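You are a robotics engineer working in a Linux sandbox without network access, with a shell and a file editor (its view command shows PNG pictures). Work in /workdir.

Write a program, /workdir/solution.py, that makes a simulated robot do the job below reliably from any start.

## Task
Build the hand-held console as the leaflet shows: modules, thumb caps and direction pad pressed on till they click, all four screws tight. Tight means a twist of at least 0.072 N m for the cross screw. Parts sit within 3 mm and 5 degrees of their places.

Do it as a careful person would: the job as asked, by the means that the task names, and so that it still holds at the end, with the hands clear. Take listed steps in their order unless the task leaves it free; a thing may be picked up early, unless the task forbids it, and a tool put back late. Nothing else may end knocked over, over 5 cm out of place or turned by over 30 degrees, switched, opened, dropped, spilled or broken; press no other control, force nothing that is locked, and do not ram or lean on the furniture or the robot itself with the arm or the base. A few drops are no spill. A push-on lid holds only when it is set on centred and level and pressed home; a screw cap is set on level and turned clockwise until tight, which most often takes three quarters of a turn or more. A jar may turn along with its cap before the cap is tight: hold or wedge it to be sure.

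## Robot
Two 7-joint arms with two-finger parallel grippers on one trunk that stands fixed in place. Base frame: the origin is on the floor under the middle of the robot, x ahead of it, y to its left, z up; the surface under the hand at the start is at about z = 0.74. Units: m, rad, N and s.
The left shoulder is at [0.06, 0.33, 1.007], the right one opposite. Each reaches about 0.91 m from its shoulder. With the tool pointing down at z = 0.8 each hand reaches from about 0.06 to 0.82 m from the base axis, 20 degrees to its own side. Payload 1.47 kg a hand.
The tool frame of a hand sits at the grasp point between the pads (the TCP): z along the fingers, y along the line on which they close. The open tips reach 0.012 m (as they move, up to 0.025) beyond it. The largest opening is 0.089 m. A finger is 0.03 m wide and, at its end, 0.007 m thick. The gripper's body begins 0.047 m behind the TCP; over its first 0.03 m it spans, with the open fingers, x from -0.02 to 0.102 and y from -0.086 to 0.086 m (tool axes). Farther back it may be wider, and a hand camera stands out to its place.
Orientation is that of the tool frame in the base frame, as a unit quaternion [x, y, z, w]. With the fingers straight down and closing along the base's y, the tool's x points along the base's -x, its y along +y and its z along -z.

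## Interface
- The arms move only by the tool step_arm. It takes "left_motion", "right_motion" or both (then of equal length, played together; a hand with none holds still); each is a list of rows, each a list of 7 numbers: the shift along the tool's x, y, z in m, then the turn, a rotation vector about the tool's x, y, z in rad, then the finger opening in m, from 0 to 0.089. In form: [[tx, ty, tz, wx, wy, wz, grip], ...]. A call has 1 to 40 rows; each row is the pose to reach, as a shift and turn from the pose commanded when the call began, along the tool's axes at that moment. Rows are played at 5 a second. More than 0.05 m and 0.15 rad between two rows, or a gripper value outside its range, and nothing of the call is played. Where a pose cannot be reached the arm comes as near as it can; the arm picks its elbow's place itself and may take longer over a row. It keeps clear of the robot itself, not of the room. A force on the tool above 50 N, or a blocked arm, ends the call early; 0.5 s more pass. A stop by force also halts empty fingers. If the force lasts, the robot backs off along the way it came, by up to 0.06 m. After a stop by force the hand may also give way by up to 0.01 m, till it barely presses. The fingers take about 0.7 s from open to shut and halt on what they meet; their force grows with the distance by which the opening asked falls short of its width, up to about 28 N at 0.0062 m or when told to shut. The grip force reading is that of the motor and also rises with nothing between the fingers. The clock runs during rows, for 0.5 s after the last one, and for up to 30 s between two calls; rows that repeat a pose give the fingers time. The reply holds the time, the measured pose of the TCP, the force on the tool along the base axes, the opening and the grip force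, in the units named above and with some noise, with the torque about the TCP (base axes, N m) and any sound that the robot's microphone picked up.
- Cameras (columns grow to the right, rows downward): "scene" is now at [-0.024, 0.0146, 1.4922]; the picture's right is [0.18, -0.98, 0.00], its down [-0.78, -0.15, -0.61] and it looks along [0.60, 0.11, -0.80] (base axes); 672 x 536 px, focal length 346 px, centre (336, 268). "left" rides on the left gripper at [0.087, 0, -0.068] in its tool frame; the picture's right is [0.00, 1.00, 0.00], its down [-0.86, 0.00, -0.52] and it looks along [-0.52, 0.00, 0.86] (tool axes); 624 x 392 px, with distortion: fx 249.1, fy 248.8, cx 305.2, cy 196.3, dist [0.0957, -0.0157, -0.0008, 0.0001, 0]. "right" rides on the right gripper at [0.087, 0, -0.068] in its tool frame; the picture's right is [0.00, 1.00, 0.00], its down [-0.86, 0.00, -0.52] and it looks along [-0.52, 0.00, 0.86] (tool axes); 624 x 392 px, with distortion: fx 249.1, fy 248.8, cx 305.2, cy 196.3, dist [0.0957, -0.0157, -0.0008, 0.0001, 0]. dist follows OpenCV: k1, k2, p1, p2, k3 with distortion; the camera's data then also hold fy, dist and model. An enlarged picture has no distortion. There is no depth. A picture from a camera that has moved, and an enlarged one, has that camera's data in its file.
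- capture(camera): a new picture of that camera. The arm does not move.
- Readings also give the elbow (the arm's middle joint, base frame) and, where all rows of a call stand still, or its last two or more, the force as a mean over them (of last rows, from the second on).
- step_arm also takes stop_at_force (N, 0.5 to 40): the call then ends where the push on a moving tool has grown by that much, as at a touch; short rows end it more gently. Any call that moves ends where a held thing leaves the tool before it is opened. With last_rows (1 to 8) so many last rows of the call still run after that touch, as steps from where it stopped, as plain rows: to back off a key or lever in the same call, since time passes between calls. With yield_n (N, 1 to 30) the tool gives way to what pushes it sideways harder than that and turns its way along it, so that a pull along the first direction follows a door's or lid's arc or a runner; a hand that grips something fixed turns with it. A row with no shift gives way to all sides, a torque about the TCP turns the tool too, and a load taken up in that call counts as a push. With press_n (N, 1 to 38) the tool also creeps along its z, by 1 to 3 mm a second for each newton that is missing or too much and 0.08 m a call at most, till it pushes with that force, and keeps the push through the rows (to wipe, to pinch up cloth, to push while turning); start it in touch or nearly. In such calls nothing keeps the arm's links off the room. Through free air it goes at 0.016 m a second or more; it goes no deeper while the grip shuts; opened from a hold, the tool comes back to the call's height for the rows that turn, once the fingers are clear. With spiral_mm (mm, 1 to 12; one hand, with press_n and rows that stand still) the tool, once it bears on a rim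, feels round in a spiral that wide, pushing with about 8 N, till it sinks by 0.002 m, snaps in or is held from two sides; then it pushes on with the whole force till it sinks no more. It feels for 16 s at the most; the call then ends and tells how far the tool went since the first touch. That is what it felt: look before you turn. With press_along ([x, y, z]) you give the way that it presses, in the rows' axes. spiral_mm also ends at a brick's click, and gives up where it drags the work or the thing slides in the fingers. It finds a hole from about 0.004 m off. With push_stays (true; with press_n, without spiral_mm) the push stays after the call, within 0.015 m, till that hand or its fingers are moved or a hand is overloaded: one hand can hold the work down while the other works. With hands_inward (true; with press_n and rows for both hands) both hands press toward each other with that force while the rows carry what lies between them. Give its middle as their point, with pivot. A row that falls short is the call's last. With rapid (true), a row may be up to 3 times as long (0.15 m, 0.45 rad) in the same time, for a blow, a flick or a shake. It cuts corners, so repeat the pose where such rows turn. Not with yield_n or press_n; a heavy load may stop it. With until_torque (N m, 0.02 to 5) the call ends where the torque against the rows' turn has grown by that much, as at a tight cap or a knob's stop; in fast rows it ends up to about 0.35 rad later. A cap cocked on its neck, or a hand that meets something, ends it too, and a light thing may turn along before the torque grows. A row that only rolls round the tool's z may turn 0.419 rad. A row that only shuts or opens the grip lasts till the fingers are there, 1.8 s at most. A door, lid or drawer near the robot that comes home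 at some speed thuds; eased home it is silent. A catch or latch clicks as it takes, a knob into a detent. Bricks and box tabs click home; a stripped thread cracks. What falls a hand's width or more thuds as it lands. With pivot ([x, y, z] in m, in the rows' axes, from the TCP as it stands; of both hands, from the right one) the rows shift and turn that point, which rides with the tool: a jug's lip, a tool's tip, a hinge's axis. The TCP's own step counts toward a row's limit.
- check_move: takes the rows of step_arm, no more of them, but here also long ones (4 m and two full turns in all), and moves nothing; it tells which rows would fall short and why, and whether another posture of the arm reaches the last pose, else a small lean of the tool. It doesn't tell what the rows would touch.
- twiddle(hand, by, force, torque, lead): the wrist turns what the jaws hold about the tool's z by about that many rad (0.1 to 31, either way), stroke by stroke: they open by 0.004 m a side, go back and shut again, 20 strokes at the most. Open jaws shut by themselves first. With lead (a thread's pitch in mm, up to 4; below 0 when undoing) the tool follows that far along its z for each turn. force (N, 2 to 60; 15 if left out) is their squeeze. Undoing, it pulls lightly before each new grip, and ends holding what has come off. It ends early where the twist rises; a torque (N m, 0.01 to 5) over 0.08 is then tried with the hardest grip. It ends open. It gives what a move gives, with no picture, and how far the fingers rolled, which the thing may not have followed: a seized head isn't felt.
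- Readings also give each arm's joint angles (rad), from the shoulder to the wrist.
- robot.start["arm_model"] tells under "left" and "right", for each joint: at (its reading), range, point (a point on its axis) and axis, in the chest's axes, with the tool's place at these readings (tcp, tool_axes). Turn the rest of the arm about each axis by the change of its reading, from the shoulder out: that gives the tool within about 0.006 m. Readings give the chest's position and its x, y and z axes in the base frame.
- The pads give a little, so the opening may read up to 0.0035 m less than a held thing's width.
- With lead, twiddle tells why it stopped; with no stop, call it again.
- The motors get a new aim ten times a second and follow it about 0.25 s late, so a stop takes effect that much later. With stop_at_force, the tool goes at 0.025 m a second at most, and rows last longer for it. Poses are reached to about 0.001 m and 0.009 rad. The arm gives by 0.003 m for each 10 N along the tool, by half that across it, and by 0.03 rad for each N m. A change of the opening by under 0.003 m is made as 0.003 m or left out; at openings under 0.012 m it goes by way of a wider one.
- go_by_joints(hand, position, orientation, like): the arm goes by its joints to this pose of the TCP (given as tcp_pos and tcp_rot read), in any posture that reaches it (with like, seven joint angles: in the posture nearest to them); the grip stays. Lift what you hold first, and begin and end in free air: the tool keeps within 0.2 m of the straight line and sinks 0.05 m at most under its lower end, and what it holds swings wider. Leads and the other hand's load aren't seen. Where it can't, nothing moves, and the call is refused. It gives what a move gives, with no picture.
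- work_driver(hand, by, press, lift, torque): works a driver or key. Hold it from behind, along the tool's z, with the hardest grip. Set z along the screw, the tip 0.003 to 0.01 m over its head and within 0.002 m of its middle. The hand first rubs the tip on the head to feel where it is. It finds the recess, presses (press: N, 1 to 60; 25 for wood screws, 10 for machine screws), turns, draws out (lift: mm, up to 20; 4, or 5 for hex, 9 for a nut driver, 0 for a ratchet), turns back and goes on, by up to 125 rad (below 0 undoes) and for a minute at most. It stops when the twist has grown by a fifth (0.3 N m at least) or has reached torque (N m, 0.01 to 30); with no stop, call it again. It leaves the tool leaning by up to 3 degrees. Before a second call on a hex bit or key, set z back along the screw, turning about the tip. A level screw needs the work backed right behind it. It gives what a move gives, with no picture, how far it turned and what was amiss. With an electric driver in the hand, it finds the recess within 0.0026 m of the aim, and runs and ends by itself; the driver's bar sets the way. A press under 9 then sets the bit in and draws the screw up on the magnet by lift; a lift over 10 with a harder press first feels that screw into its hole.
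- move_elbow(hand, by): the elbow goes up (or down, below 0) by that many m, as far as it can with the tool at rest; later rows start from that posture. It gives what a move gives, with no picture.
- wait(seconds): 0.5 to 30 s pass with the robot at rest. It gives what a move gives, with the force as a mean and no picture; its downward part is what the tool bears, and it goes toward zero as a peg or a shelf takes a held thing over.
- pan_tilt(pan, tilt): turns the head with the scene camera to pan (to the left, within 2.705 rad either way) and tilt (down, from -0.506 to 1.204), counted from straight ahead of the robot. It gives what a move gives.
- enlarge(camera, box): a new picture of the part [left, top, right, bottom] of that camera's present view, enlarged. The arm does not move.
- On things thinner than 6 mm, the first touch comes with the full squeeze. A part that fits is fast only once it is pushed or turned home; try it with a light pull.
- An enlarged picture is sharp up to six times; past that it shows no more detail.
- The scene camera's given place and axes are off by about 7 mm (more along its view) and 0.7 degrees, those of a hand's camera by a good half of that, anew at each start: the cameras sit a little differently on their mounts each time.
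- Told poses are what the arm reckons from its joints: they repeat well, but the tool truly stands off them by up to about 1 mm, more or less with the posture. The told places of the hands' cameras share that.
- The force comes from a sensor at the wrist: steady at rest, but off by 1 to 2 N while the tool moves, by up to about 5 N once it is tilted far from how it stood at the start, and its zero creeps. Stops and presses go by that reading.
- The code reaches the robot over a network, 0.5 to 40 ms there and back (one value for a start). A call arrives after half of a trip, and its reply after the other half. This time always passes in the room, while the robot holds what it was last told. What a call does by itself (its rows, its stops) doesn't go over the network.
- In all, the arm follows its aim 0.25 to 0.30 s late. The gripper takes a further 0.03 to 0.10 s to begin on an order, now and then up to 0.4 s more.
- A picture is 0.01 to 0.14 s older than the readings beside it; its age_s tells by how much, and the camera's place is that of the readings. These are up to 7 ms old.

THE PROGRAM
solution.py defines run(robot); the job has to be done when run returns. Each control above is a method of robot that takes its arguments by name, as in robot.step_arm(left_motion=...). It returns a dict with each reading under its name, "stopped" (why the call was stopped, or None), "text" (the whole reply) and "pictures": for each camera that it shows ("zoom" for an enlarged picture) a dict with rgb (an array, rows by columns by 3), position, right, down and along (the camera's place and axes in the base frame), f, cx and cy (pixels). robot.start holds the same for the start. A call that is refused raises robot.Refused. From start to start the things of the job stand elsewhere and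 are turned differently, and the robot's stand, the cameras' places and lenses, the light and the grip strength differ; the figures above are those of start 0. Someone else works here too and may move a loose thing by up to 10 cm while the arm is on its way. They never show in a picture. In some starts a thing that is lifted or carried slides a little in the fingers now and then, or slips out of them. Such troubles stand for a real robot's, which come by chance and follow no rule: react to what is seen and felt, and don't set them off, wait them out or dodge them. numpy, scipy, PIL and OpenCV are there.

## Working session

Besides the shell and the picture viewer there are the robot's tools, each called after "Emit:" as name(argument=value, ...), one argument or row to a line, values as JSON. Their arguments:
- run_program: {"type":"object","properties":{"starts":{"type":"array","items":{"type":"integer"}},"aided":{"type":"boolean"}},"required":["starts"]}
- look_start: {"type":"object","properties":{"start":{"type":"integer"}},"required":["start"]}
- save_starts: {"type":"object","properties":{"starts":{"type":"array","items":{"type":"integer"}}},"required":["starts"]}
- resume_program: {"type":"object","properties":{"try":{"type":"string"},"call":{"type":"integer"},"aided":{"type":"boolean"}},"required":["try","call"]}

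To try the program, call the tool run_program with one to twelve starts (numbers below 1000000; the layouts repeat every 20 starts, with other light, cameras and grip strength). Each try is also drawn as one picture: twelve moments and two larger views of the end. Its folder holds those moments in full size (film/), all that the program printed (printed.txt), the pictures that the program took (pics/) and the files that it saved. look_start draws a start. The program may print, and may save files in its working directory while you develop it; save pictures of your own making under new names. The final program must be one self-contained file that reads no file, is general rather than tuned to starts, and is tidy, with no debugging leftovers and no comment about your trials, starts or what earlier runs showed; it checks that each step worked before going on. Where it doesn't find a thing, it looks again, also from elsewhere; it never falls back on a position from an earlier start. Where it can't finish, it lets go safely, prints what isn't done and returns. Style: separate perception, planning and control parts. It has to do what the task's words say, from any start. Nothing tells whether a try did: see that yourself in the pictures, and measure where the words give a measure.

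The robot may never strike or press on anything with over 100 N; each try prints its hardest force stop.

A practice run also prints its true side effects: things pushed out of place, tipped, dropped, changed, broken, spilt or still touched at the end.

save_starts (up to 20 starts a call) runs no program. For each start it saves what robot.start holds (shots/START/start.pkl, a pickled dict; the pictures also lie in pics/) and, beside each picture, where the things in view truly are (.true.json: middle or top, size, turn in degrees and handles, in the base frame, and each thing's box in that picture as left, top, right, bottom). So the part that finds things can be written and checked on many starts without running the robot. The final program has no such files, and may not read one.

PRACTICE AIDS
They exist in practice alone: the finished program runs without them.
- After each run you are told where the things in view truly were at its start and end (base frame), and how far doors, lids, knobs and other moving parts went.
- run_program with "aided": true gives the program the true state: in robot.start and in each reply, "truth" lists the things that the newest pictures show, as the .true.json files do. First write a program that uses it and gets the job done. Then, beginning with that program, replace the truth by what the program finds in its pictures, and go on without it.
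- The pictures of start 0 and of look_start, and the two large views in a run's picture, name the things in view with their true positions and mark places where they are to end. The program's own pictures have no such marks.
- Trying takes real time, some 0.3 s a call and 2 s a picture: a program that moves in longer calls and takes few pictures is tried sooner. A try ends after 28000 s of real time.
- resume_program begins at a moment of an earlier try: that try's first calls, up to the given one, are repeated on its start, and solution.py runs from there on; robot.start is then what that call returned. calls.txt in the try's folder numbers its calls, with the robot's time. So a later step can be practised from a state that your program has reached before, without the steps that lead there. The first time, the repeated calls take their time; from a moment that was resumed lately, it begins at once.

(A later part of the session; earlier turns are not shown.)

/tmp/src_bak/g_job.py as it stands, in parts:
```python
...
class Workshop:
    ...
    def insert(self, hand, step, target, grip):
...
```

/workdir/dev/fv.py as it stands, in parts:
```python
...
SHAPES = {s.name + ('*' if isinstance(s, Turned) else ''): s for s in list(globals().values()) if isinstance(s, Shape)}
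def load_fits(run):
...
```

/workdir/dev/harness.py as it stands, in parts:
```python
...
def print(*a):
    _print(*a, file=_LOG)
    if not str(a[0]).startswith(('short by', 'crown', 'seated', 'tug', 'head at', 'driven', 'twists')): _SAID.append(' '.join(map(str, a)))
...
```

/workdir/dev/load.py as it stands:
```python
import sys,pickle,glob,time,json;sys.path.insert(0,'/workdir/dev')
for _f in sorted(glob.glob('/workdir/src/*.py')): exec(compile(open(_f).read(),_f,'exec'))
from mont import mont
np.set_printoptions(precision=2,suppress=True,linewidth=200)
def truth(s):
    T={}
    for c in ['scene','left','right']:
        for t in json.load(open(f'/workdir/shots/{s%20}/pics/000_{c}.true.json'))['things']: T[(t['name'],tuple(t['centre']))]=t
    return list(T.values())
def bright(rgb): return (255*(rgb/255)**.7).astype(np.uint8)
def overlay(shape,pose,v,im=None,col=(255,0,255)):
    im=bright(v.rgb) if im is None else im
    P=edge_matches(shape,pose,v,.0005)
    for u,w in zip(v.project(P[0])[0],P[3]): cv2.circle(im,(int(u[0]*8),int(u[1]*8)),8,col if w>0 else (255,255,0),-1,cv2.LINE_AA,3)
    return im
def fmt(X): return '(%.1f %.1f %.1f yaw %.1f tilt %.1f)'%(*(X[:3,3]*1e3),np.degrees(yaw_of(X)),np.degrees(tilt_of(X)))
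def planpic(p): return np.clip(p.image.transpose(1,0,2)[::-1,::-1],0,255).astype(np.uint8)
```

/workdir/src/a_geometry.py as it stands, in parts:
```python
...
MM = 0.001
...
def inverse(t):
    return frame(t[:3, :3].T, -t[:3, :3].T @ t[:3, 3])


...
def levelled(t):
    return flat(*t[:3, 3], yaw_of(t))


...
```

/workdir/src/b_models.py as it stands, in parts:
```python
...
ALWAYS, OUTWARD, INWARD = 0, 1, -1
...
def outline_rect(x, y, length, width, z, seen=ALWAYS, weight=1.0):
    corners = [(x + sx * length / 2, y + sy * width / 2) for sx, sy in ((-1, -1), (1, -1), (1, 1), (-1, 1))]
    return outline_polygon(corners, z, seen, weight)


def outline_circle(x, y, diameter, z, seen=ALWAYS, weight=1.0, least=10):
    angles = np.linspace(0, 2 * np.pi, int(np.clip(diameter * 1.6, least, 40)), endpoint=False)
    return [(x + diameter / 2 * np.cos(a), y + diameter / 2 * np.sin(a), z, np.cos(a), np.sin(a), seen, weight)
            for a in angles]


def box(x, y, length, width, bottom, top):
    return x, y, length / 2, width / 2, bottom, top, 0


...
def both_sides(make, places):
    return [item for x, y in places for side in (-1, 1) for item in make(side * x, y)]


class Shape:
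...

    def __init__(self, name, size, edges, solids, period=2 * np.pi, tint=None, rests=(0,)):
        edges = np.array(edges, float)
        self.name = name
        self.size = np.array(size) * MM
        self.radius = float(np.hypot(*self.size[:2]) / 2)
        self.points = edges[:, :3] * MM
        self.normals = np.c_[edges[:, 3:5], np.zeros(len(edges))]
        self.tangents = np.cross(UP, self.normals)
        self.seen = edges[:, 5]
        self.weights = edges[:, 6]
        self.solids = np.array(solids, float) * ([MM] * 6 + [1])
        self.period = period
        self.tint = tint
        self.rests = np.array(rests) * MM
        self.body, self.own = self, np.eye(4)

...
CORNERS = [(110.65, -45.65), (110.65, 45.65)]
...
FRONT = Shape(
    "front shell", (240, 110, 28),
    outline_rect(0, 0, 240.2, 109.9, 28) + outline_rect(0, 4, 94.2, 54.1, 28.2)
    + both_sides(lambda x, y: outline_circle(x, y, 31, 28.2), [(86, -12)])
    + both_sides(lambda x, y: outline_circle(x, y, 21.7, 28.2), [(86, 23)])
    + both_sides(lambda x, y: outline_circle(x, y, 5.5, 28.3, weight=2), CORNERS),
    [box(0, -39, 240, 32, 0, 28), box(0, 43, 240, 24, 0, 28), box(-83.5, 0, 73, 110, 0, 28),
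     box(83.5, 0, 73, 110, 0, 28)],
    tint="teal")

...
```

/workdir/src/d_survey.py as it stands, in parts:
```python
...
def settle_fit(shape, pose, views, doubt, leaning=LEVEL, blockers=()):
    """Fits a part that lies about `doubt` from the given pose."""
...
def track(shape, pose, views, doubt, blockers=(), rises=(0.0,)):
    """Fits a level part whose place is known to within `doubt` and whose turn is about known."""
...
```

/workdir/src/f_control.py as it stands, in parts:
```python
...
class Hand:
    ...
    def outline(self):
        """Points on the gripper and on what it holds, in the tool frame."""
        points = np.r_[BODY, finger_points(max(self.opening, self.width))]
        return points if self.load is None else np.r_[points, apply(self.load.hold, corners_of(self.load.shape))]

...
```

View /workdir/pics/m.png

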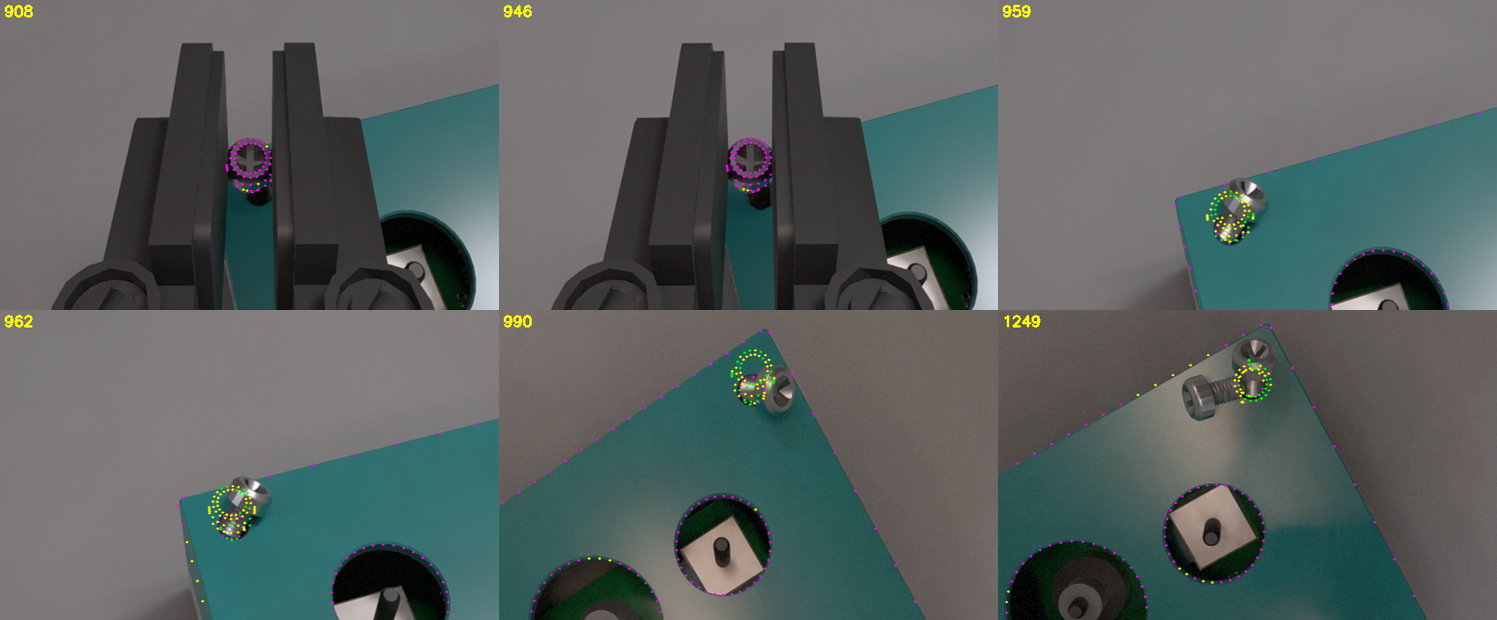

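```bash
cd /workdir; python3 dev/fv.py 052_start23 942 943 947 948; ./ln 052_start23 1102 1400 150 | grep -v "^ #" | grep "pick\|inspect\|setback\|best_turn\|put_down\|recheck\|search"
```

```text
setback: the screw does not sit in its place
> recheck_seat screw [1018s]
> inspect screw (336.7 85.4 740.0 yaw 158.6) [1021s]
 best_turn screw [997, 992, 993, 995, 996] (338.7 90.3 783.0 yaw 124.5) q0.48 s104 rating 0.48 moved [0.01 -0.01 0.21 0. 0. -2.08]
> search_console screw [1026s]
> inspect screw (398.6 191.4 740.5 yaw 84.1 tilt 0.2) [1026s]
 best_turn screw [1004, 999, 1000, 1002, 1003] (403.7 212.9 781.7 yaw -15.3) q0.25 s32 rating 0.25 moved [0.01 0.01 -0.14 0. 0. 9.59]
> inspect screw (390.5 113.9 740.4 yaw 84.1 tilt 0.2) [1032s]
 best_turn screw [1011, 1006, 1007, 1009, 1010] (341.1 86.3 782.1 yaw -80.1) q0.43 s56 rating 0.43 moved [0.02 -0.1 0.04 0. 0. -30.43]
> inspect screw (406.6 269.0 740.6 yaw 84.1 tilt 0.2) [1039s]
 best_turn screw [1018, 1013, 1014, 1016, 1017] (358.7 310.6 780.7 yaw 172.7) q0.61 s77 rating 0.61 moved [0.27 -0.16 -0.71 0. 0. -2.87]
> pick screw way 2.64 right w9 slant 0.12 to (337.5 86.5 787.2 yaw 174.3 tilt 71.5) [1046s]
setback: the screw does not sit in the fingers as it should
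> put_down right (280.0 28.0 740.0 yaw 60.0) [1097s]
> recheck_seat screw [1114s]
> inspect screw (279.4 28.5 740.0 yaw 60.1) [1114s]
 best_turn screw [1082] (290.1 38.4 738.1 yaw 65.0) q0.81 s36 rating 0.81 moved [-0.1 0.01 0.45 0. 0. 3.56]
> pick screw way 0.35 right w9 slant 0.00 to (337.9 87.3 787.2 yaw 159.1 tilt 71.4) [1119s]
setback: the screw does not sit in its place
> recheck_seat screw [1197s]
> inspect screw (332.7 87.0 740.0 yaw 156.4) [1202s]
 best_turn screw [1176, 1171, 1172, 1174, 1175] (343.3 80.3 783.6 yaw -23.9) q0.98 s218 rating 0.98 moved [-0.04 -0.01 0.13 0. 0. -0.11]
> pick screw way 0.59 right w9 slant 0.00 to (328.8 88.4 787.8 yaw 156.7 tilt 72.0) [1211s]
setback: the screw does not sit in its place
> recheck_seat screw [1279s]
> inspect screw (326.7 86.5 740.0 yaw 157.3) [1283s]
> search_console screw [1286s]
> inspect screw (390.6 189.3 740.1 yaw 80.8 tilt 0.4) [1286s]
```

View /workdir/pics/m.png

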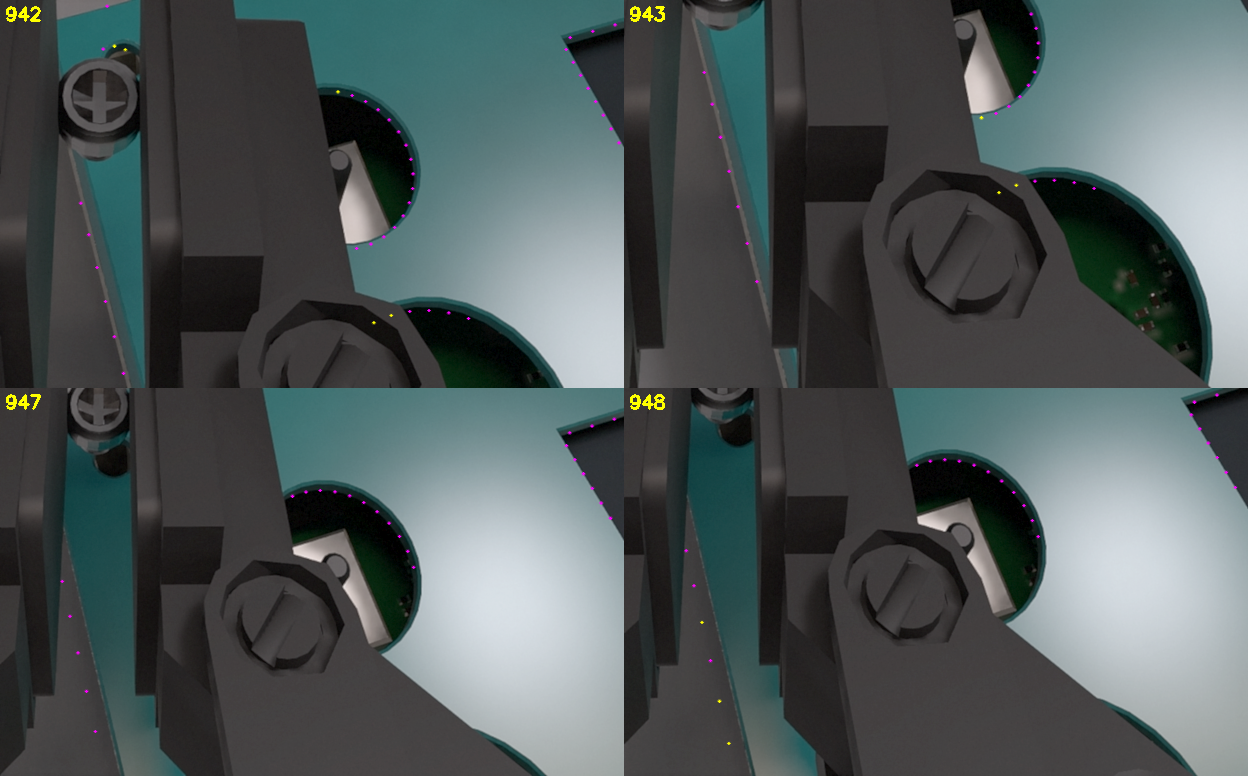

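```bash
cd /workdir; sed -n 1,200p src/c_vision.py
```

```text
# ======================================================================== perception: pictures and edges

FEWEST_EDGES = 20


def disc(diameter):
    size = max(1, int(diameter)) | 1
    return cv2.getStructuringElement(cv2.MORPH_ELLIPSE, (size, size))


class View:
    """One picture without distortion, with the place of its camera."""

    def __init__(self, picture, mount=None, covers=()):
        axes = Rotation.from_matrix(np.c_[picture["right"], picture["down"], picture["along"]]).as_matrix()
        self.told = frame(axes, picture["position"])
        self.mount = np.eye(4) if mount is None else mount
        self.focal = float(picture["f"])
        self.centre = np.array([picture["cx"], picture["cy"]]) - 0.5
        self.rgb = np.asarray(picture["rgb"])
        gain = 120.0 / np.clip(np.percentile(self.rgb, 70), 60, 200)
        self.image = cv2.GaussianBlur(np.sqrt(self.rgb.astype(np.float32) * np.float32(255 * gain)), (0, 0), 0.9)
        self.covers = list(covers)
        change = np.linalg.norm(self.image[:, 2:] - self.image[:, :-2], axis=2) / 2
        self.grain = float(np.percentile(change, 30))

    @property
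    def camera(self):
        return self.told @ self.mount

    @property
    def eye(self):
        return self.camera[:3, 3]

    def project(self, points):
        local = apply(inverse(self.camera), points)
        depth = np.maximum(local[..., 2], 1e-3)
        return local[..., :2] / depth[..., None] * self.focal + self.centre, depth

    def on_plane(self, pixels, height):
        pixels = np.asarray(pixels, float)
        rays = np.concatenate([(pixels - self.centre) / self.focal, np.ones_like(pixels[..., :1])], axis=-1)
        rays = rays @ self.camera[:3, :3].T
        return self.eye + rays * ((height - self.eye[2]) / rays[..., 2:])

    def inside(self, pixels, margin=4):
        rows, columns = self.image.shape[:2]
        return np.all((pixels >= margin) & (pixels <= [columns - 1 - margin, rows - 1 - margin]), axis=-1)

    def sample(self, pixels, image=None):
        pixels = np.asarray(pixels, np.float32)
        grid = pixels.reshape(pixels.shape[0], -1, 2)
        values = cv2.remap(self.image if image is None else image, grid, None, cv2.INTER_LINEAR,
                           borderMode=cv2.BORDER_REPLICATE)
        return values.reshape(pixels.shape[:-1] + (-1,))

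    def masked(self, pixels):
        """Which pixels show the robot's own fingers."""
        if not self.covers:
            return np.zeros(pixels.shape[:-1], bool)
        mask = np.zeros(self.image.shape[:2], np.uint8)
        signs = np.array(list(itertools.product((-1, 1), (-1, 1), (0, 1))))
        for solids, pose in self.covers:
            for x, y, hx, hy, bottom, top, _ in solids:
                corners = [x, y, bottom] + signs * [hx, hy, top - bottom]
                outline = np.clip(self.project(apply(pose, corners))[0], -2e4, 2e4).astype(np.int32)
                cv2.fillConvexPoly(mask, cv2.convexHull(outline), 255)
        return self.sample(pixels, cv2.dilate(mask, np.ones((9, 9), np.uint8)))[..., 0] > 0


class Plan:
    """The pictures redrawn from above on a level plane: rows run along y, columns along x."""

    def __init__(self, views, low, high, height, step):
        self.low, self.step, self.height, self.eye = np.array(low, float), step, height, views[0].eye
        xs, ys = (np.arange(a, b + step / 2, step) for a, b in zip(low, high))
        self.points = np.stack([*np.meshgrid(xs, ys), np.full((len(ys), len(xs)), height)], axis=-1)
        total = np.zeros(self.points.shape, np.float32)
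        weight = np.zeros(self.points.shape[:2], np.float32)
        for view in views:
            pixels, depth = view.project(self.points)
            rows, columns = view.image.shape[:2]
            inward = np.minimum(pixels, [columns - 1, rows - 1] - pixels).min(axis=-1)
            share = np.clip(inward, 0, 40).astype(np.float32)
            if not share.any():
                continue
            spread = 0.45 * step * view.focal / np.median(depth)
            image = cv2.GaussianBlur(view.image, (0, 0), spread) if spread > 0.8 else view.image
            share *= ~view.masked(pixels)
            total += view.sample(pixels, image) * share[..., None]
            weight += share
        self.valid = cv2.erode((weight > 0).astype(np.uint8), np.ones((3, 3), np.uint8)) > 0
        self.image = total / np.maximum(weight, 1e-6)[..., None]

    def cells(self, points):
        cells = np.round((np.asarray(points)[..., :2] - self.low) / self.step).astype(int)
        return np.clip(cells[..., 1], 0, self.valid.shape[0] - 1), np.clip(cells[..., 0], 0, self.valid.shape[1] - 1)

    def covered_by(self, shape, pose, margin):
        """The cells that a part hides from the camera."""
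        mask = np.zeros(self.valid.shape, np.uint8)
        square = np.array(list(itertools.product((-1, 1), (-1, 1))))
        ring = np.array([(np.cos(a), np.sin(a)) for a in np.arange(16) * np.pi / 8])
        for x, y, hx, hy, bottom, top, is_round in shape.solids:
            rim = (ring if is_round else square) * [hx, hy] + [x, y]
            corners = apply(pose, [(*point, z) for point in rim for z in (0, top)])
            corners = self.eye + (corners - self.eye) * ((self.height - self.eye[2]) / (corners[:, 2:] - self.eye[2]))
            cells = np.round((corners[:, :2] - self.low) / self.step).astype(np.int32)
            cv2.fillConvexPoly(mask, cv2.convexHull(cells), 1)
        return cv2.dilate(mask, disc(2 * margin / self.step)) > 0

    def tensor(self):
        gx, gy = (cv2.Sobel(self.image, cv2.CV_32F, *order, scale=0.125) * self.valid[..., None]
                  for order in ((1, 0), (0, 1)))
        return (gx * gx).sum(axis=2), (gy * gy).sum(axis=2), (gx * gy).sum(axis=2)

    def directions(self):
        """Edge directions as doubled angles, of length 1 at a clear edge and 0 on a plain surface."""
        xx, yy, xy = self.tensor()
        floor = max(2.5, 4 * np.sqrt(np.percentile((xx + yy)[self.valid], 30))) if self.valid.any() else 1.0
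        thin = cv2.GaussianBlur(xx + yy, (0, 0), 1.0) * 0.5
        field = np.dstack([xx - yy, 2 * xy]) / (0.5 * (xx + yy) + thin + floor ** 2)[..., None]
        return field[..., 0] + 1j * field[..., 1]


def search(shape, views, low, high, base, step, yaws, count=3):
    """The level poses between two corners at which the shape's edges agree best with the pictures."""
    top = shape.seen == ALWAYS
    levels = np.round(shape.points[:, 2] / (1.5 * step)).astype(int)
    margin = int(shape.radius / step) + 3
    low, high = np.array(low, float), np.array(high, float)
    fields = {level: Plan(views, low - margin * step, high + margin * step,
                          base + shape.points[top & (levels == level), 2].mean(), step).directions()
              for level in set(levels[top])}
    rows, columns = np.array(next(iter(fields.values())).shape) - 2 * margin
    fields = {level: np.ascontiguousarray(field.astype(np.complex64)) for level, field in fields.items()}
    weights = shape.weights[top] / shape.weights[top].sum()
    angles = np.arctan2(shape.normals[top, 1], shape.normals[top, 0])
    scores = np.empty((len(yaws), rows, columns), np.float32)
    for score, yaw in zip(scores, yaws):
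        cells = np.round(apply(turn_z(yaw), shape.points[top])[:, :2] / step).astype(int) + margin
        total = np.zeros((rows, columns), np.complex64)
        for (i, j), level, factor in zip(cells, levels[top], weights * np.exp(-2j * (angles + yaw))):
            total += np.complex64(factor) * fields[level][j:j + rows, i:i + columns]
        score[:] = total.real
    found = []
    near = max(2, int(0.25 * shape.size[:2].min() / step))
    for _ in range(count):
        k, j, i = np.unravel_index(np.argmax(scores), scores.shape)
        if scores[k, j, i] <= 0:
            break
        found.append((float(scores[k, j, i]), flat(*(low + step * np.array([i, j])), base, yaws[k])))
        alike = np.abs(wrap(np.array(yaws) - yaws[k], shape.period or 1e-6)) < 0.6
        scores[alike, max(0, j - near):j + near + 1, max(0, i - near):i + near + 1] = -1
    return found


def edge_matches(shape, pose, view, reach, blockers=()):
    """Looks across each visible edge point for the edge in the picture.

    Returns the points, the direction in which a point's shift changes its miss, the misses, the weights
    (zero where no edge shows) and the weight of all points that ought to show.
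    """
    points, tangents, visible = shape.edges(pose, view.eye)
    pixels, depth = view.project(points)
    visible = visible & view.inside(pixels)
    for solids, place in [(shape.solids, pose), *view.covers, *blockers]:
        if visible.any() and len(solids):
            visible[visible] = ~hidden(points[visible], view.eye, solids, place)
    if not visible.any():
        return np.zeros((0, 3)), np.zeros((0, 3)), np.zeros(0), np.zeros(0), 0.0
    points, pixels, depth = points[visible], pixels[visible], depth[visible]
    along = unit(view.project(points + 1e-4 * tangents[visible])[0] - pixels)
    across = np.c_[-along[:, 1], along[:, 0]]
    span = max(2, int(np.ceil(reach * view.focal / np.median(depth))))
    steps = np.arange(-span - 1, span + 2)
    grid = (pixels[:, None, None] + steps[:, None, None] * across[:, None, None]
            + np.array([-2.0, 0.0, 2.0])[:, None] * along[:, None, None])
    strip = view.sample(grid)
    profile = strip.mean(axis=2)
    lengthwise = np.linalg.norm(strip[:, 2:-2, 2] - strip[:, 2:-2, 0], axis=2) / 4
    change = np.linalg.norm(profile[:, 2:] - profile[:, :-2], axis=2) / 2
    before, peak, after = change[:, :-2], change[:, 1:-1], change[:, 2:]
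    floor = max(1.2, 1.8 * view.grain)
    crest = (peak >= before) & (peak >= after) & (lengthwise < 0.45 * peak)
    merit = np.sqrt(peak) * np.exp(-0.8 * (steps[2:-2] / span) ** 2) * crest
    best = np.arange(len(points)), np.argmax(merit, axis=1)
    bend = np.minimum(before[best] - 2 * peak[best] + after[best], -1e-6)
    offset = steps[2:-2][best[1]] + np.clip(0.5 * (before[best] - after[best]) / bend, -0.5, 0.5)
    clear = (merit[best] > 0) * np.clip(peak[best] / floor - 1, 0, 1)
    slope = np.c_[across, -np.sum(across * (pixels - view.centre), axis=1) / view.focal]
    weights = shape.weights[visible]
    return points, slope @ view.camera[:3, :3].T, offset * depth / view.focal, weights * clear, float(weights.sum())


class Fit:
    """A fitted pose, the share and the amount of the expected edges that agree with it, and its covariance."""

    def __init__(self, pose, quality, support, covariance):
```

```bash
cd /workdir; sed -n 200,255p src/c_vision.py; cat > /tmp/t.py <<'E'
import sys; ARG=sys.argv[1:]; sys.argv=['x']; exec(open('/workdir/dev/fv.py').read())
out=[]
for run in ARG:
    F,views=load_fits(run)
    for i,e in enumerate(F):
        if e[0]=='seated_fit' and e[1] in('screw*','thumb cap','direction pad') and i>4 and F[i-1][1]=='front shell' and F[i-2][1]=='front shell' and F[i-2][0]=='settle_fit':
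            ref,second=F[i-1],F[i-2]; first=F[i-4]
            if first[1]!='front shell' or first[0]!='track': continue
            seat=inverse(ref[2])@e[3]
            def err(X,R): return (inverse(R@seat)@X@seat)[:3,3]*1e3
            bl=[]
            vr=views(ref); R=track(FRONT,levelled(ref[3]),vr,0.008,[(SHAPES[e[1]].solids,e[3])])
            A=track(FRONT,levelled(first[3]),views(first),0.006)
            B=settle_fit(FRONT,A.pose,views(second),0.8*MM,0.004)
            out.append(np.r_[err(second[2],ref[2]),err(B.pose,R.pose),err(R.pose,ref[2])])
            print(run,e[1],[v[0] for v in second[4]],'old',out[-1][:3],'new',out[-1][3:6],'q%.2f'%B.quality,'ref moved',out[-1][6:],'q%.2f'%R.quality,flush=True)
print(np.sqrt(np.mean(np.square(out),axis=0)))
E
cat > /tmp/e.py <<'E'
import sys; sys.path.insert(0,'dev'); from sub import *
sub('b_','''    outline_rect(0, 0, 240.2, 109.9, 28) + outline_rect(0, 4, 94.2, 54.1, 28.2)
    + both_sides(lambda x, y: outline_circle(x, y, 31, 28.2), [(86, -12)])
    + both_sides(lambda x, y: outline_circle(x, y, 21.7, 28.2), [(86, 23)])
    + both_sides(lambda x, y: outline_circle(x, y, 5.5, 28.3, weight=2), CORNERS),
''','''    outline_rect(0, 0, 240.2, 109.9, 28) + cutout(outline_rect, 0, 4, 94.2, 54.1)
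    + both_sides(lambda x, y: cutout(outline_circle, x, y, 31), [(86, -12)])
    + both_sides(lambda x, y: cutout(outline_circle, x, y, 21.7), [(86, 23)])
    + both_sides(lambda x, y: outline_circle(x, y, 5.5, 28.2, weight=2), CORNERS),
''')
sub('b_','''    tint="teal")''','''    tint="teal", hides_edges=False)''')
sub('b_','''def box(x, y,''','''def cutout(outline, *measures, top=28, bottom=25):
    """The rims of an opening in a plate. Where the opening's wall is in sight, its lower rim is the clear one."""
    return outline(*measures, top, ALWAYS, 0.3) + outline(*measures, top, OUTWARD) + outline(*measures, bottom, INWARD)


def box(x, y,''')
sub('b_','tint=None, rests=(0,)):','tint=None, rests=(0,), hides_edges=True):')
sub('b_','''        self.period = period
''','''        self.shields = self.solids if hides_edges else []
        self.period = period
''')
sub('c_','[(shape.solids, pose), *view.covers','[(shape.shields, pose), *view.covers')
E
python3 /tmp/e.py; (python3 /tmp/t.py 052_start23 052_start26 052_start28 > /tmp/o1 & python3 /tmp/t.py 052_start31 052_start32 > /tmp/o2; wait); cat /tmp/o1 /tmp/o2 | cut -c5-200
```

```text
    def __init__(self, pose, quality, support, covariance):
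        self.pose, self.quality, self.support, self.covariance = pose, quality, support, covariance


def fit(shape, pose, views, spread, reaches, blockers=()):
    """Moves the shape onto its edges. `spread` is the doubt about the pose, along and about its own axes."""
    start, stiffness = pose, 1 / np.array(spread, float) ** 2
    pixel = min(np.linalg.norm(view.eye - pose[:3, 3]) / view.focal for view in views)
    for reach in reaches:
        found = [edge_matches(shape, pose, view, reach, blockers) for view in views]
        points, slopes, misses, weights = (np.concatenate([f[k] for f in found]) for k in range(4))
        slopes, arms = slopes @ pose[:3, :3], apply(inverse(pose), points)
        jacobian = np.c_[slopes, np.cross(arms, slopes)]
        scale = max(reach / 3, 0.6 * pixel)
        gone, change = untwist(inverse(start) @ pose), np.zeros(6)
        for _ in range(6):
            robust = weights / (1 + ((misses - jacobian @ change) / scale) ** 2) / (2 * scale) ** 2
            normal = (jacobian.T * robust) @ jacobian + np.diag(stiffness)
            change = np.linalg.solve(normal, (jacobian.T * robust) @ misses - stiffness * gone)
        pose = pose @ twist(change)
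    tolerance = max(0.3 * MM, 1.0 * pixel)
    found = [edge_matches(shape, pose, view, 1.5 * tolerance, blockers) for view in views]
    agree = sum(float(np.sum(f[3] * (np.abs(f[2]) < tolerance))) for f in found)
    return Fit(pose, agree / max(sum(f[4] for f in found), FEWEST_EDGES), agree, np.linalg.inv(normal))


def camera_mount(sightings):
    """How a hand's camera truly sits against its told place, from fits of one still part seen from many sides.

    A sighting is the told camera frame, the mount assumed so far and the fit. Returns the mount, the part's
    pose and how far each sighting is left from it.
    """
    told = [sighting[0] for sighting in sightings]
    seen = [inverse(camera @ mount) @ result.pose for camera, mount, result in sightings]
    posture = np.diag([0.3 * MM] * 3 + [0.0015] * 3) ** 2
    weights = [np.linalg.cholesky(np.linalg.inv(result.covariance + posture)).T for _, _, result in sightings]
    start = sightings[0][2].pose

    def gaps(unknown):
        part = start @ twist(unknown[6:])
        return [untwist(inverse(camera @ twist(unknown[:6]) @ local) @ part) for camera, local in zip(told, seen)]

    def misses(unknown):
        scaled = [weight @ gap for weight, gap in zip(weights, gaps(unknown))]
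        return np.concatenate([*scaled, unknown[:6] / ([0.005] * 3 + [0.008] * 3)])

    unknown = least_squares(misses, np.zeros(12), x_scale=0.001, loss="soft_l1").x
    return twist(unknown[:6]), start @ twist(unknown[6:]), [np.linalg.norm(gap[:3]) for gap in gaps(unknown)]


def head_mount(landmarks):
    """How the head camera truly sits. A landmark is its told frame, a point in its own axes and that point's true place."""
    def misses(unknown):
        gaps = [np.cross(unit(seen), apply(inverse(told @ twist(unknown)), place)) / 0.002 for told, seen, place in landmarks]
        return np.concatenate([*(gap / (1 + gap @ gap / 4) ** 0.25 for gap in gaps), unknown / ([0.007] * 3 + [0.01] * 3)])
    return twist(least_squares(misses, np.zeros(6), x_scale=0.001).x)
start23 screw* [543, 544, 548, 549] old [-0.58 -0.71  0.48] new [-0.56 -0.7   0.43] q0.93 ref moved [-0.07 -0.12  0.38] q0.88
start23 screw* [591, 592, 596, 597] old [-0.31  0.05  0.72] new [-0.4  -0.08  0.99] q0.96 ref moved [-0.14  0.07 -0.24] q0.88
start23 screw* [855, 856, 860, 861] old [-0.02 -1.11 -0.64] new [-0.   -1.1  -0.62] q0.96 ref moved [ 0.06 -0.04  0.1 ] q0.87
start23 screw* [942, 943, 947, 948] old [-1.51 -1.14  1.73] new [-1.33 -0.13  2.39] q0.53 ref moved [ 0.08  0.24 -0.58] q0.76
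start23 screw* [1120, 1121, 1125, 1126] old [ 1.78 -7.12  2.6 ] new [ 2.83 -6.27  2.64] q0.50 ref moved [0.04 0.16 0.05] q0.81
start23 screw* [1203, 1204, 1208, 1209] old [-1.43 -5.98  2.38] new [-0.47 -5.11  1.42] q0.81 ref moved [-0.05  0.08 -0.03] q0.77
start26 screw* [767, 768, 772, 773] old [-0.27  0.09 -0.16] new [-0.23  0.16 -0.19] q0.94 ref moved [ 0.   -0.08 -0.  ] q0.92
start26 screw* [819, 820, 824, 825] old [ 0.4  -0.48  0.48] new [ 0.44 -0.49  0.52] q0.87 ref moved [0.05 0.12 0.31] q0.84
start26 screw* [870, 871, 875, 876] old [ 0.65 -0.99 -0.7 ] new [ 0.6  -0.86 -0.35] q0.87 ref moved [-0.   -0.1   0.01] q0.90
start26 screw* [918, 919, 923, 924] old [1.05 1.11 1.8 ] new [1.02 0.94 1.56] q0.92 ref moved [0.07 0.09 0.13] q0.79
start26 direction pad [1478, 1479, 1483, 1484] old [-1.96  1.02  0.04] new [-1.82  1.08 -0.02] q0.84 ref moved [-0.12 -0.04  0.29] q0.73
start26 thumb cap [1539, 1540, 1544, 1545] old [-0.71  0.25 -0.12] new [-0.78  0.38  0.07] q0.71 ref moved [ 0.05 -0.22 -0.1 ] q0.67
start26 thumb cap [1581, 1582, 1586, 1587] old [-0.27  0.58  0.42] new [-0.35  0.43  0.3 ] q0.78 ref moved [ 0.08 -0.03  0.06] q0.71
start28 screw* [589, 590, 594, 595] old [-0.47 -0.37  0.46] new [-0.46 -0.25  0.08] q0.95 ref moved [-0.08 -0.03  0.18] q0.94
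start28 screw* [664, 665, 669, 670] old [-0.23  0.08 -0.04] new [-0.24 -0.01  0.15] q0.89 ref moved [0.   0.1  0.02] q0.91
start28 screw* [723, 724, 728, 729] old [ 0.2  -0.4   0.94] new [ 0.14 -0.4   0.9 ] q0.90 ref moved [ 0.09 -0.15  0.46] q0.86
start28 screw* [774, 775, 779, 780] old [-0.43 -0.07  1.39] new [-0.17  0.14  0.59] q0.87 ref moved [-0.04  0.02  0.17] q0.76
start28 direction pad [1121, 1122, 1126, 1127] old [ 0.3  -0.97 -0.19] new [ 0.26 -0.95 -0.16] q0.78 ref moved [0.03 0.07 0.16] q0.82
start28 thumb cap [1172, 1173, 1177, 1178] old [-0.86  0.17  0.32] new [-0.87  0.17  0.37] q0.74 ref moved [ 0.02 -0.01  0.18] q0.69
start28 thumb cap [1227, 1228, 1232, 1233] old [ 0.7  -0.23 -0.28] new [ 0.75 -0.3   0.06] q0.77 ref moved [-0.07  0.08 -0.13] q0.74
9 2.18 1.1  0.95 1.89 1.01 0.07 0.11 0.24]
start31 screw* [609, 610, 614, 615] old [-0.18 -0.52 -0.71] new [-0.32 -0.48 -0.57] q0.97 ref moved [ 0.12 -0.03  0.19] q0.82
start31 screw* [658, 659, 663, 664] old [ 0.42 -0.17  1.88] new [0.46 0.14 2.22] q0.87 ref moved [ 0.08 -0.02  0.26] q0.83
start31 screw* [707, 708, 712, 713] old [-0.15 -0.49  1.57] new [-0.25 -0.37  1.27] q0.64 ref moved [ 0.02 -0.16  0.08] q0.86
start31 screw* [801, 802, 806, 807] old [ 0.03  0.08 -0.69] new [-0.    0.04 -0.85] q0.90 ref moved [0.06 0.09 0.33] q0.62
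start31 direction pad [1242, 1243, 1247, 1248] old [-2.08  1.1   1.33] new [-0.74  0.91  0.42] q0.78 ref moved [-1.34  0.23  1.12] q0.55
start31 thumb cap [1290, 1291, 1295, 1296] old [-0.75  0.56  0.68] new [-0.77  0.37  0.82] q0.66 ref moved [ 0.02 -0.01  0.12] q0.73
start31 thumb cap [1341, 1342, 1346, 1347] old [-1.    0.02 -0.1 ] new [-0.98  0.01 -0.14] q0.71 ref moved [-0.03 -0.05  0.13] q0.71
start32 screw* [767, 768, 772, 773] old [ 0.63 -0.42  1.04] new [ 0.68 -0.41  1.22] q0.98 ref moved [-0.02 -0.02  0.02] q0.90
start32 screw* [825, 826, 830, 831] old [-0.33 -0.17  0.12] new [-0.36 -0.24  0.04] q0.94 ref moved [-0.01  0.1   0.26] q0.94
start32 screw* [872, 873, 877, 878] old [-0.08  0.16  1.23] new [0.   0.81 2.29] q0.88 ref moved [-0.05 -0.36 -0.81] q0.73
start32 screw* [921, 922, 926, 927] old [ 0.53 -0.54  1.4 ] new [ 0.66 -0.39  1.66] q0.88 ref moved [-0.06 -0.2  -0.24] q0.77
start32 direction pad [1259, 1260, 1264, 1265] old [-0.62  1.42 -0.12] new [-0.7   1.52  0.27] q0.94 ref moved [ 0.02 -0.08  0.04] q0.83
start32 thumb cap [1305, 1306, 1310, 1311] old [-0.01  1.59 -0.1 ] new [-0.01  1.63  0.01] q0.77 ref moved [ 0.02 -0.01  0.17] q0.77
start32 thumb cap [1354, 1355, 1359, 1360] old [-0.47  0.1   0.69] new [-0.27 -0.04  0.45] q0.81 ref moved [-0.14  0.04  0.19] q0.72
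3 0.71 1.01 0.54 0.72 1.14 0.36 0.14 0.41]
```

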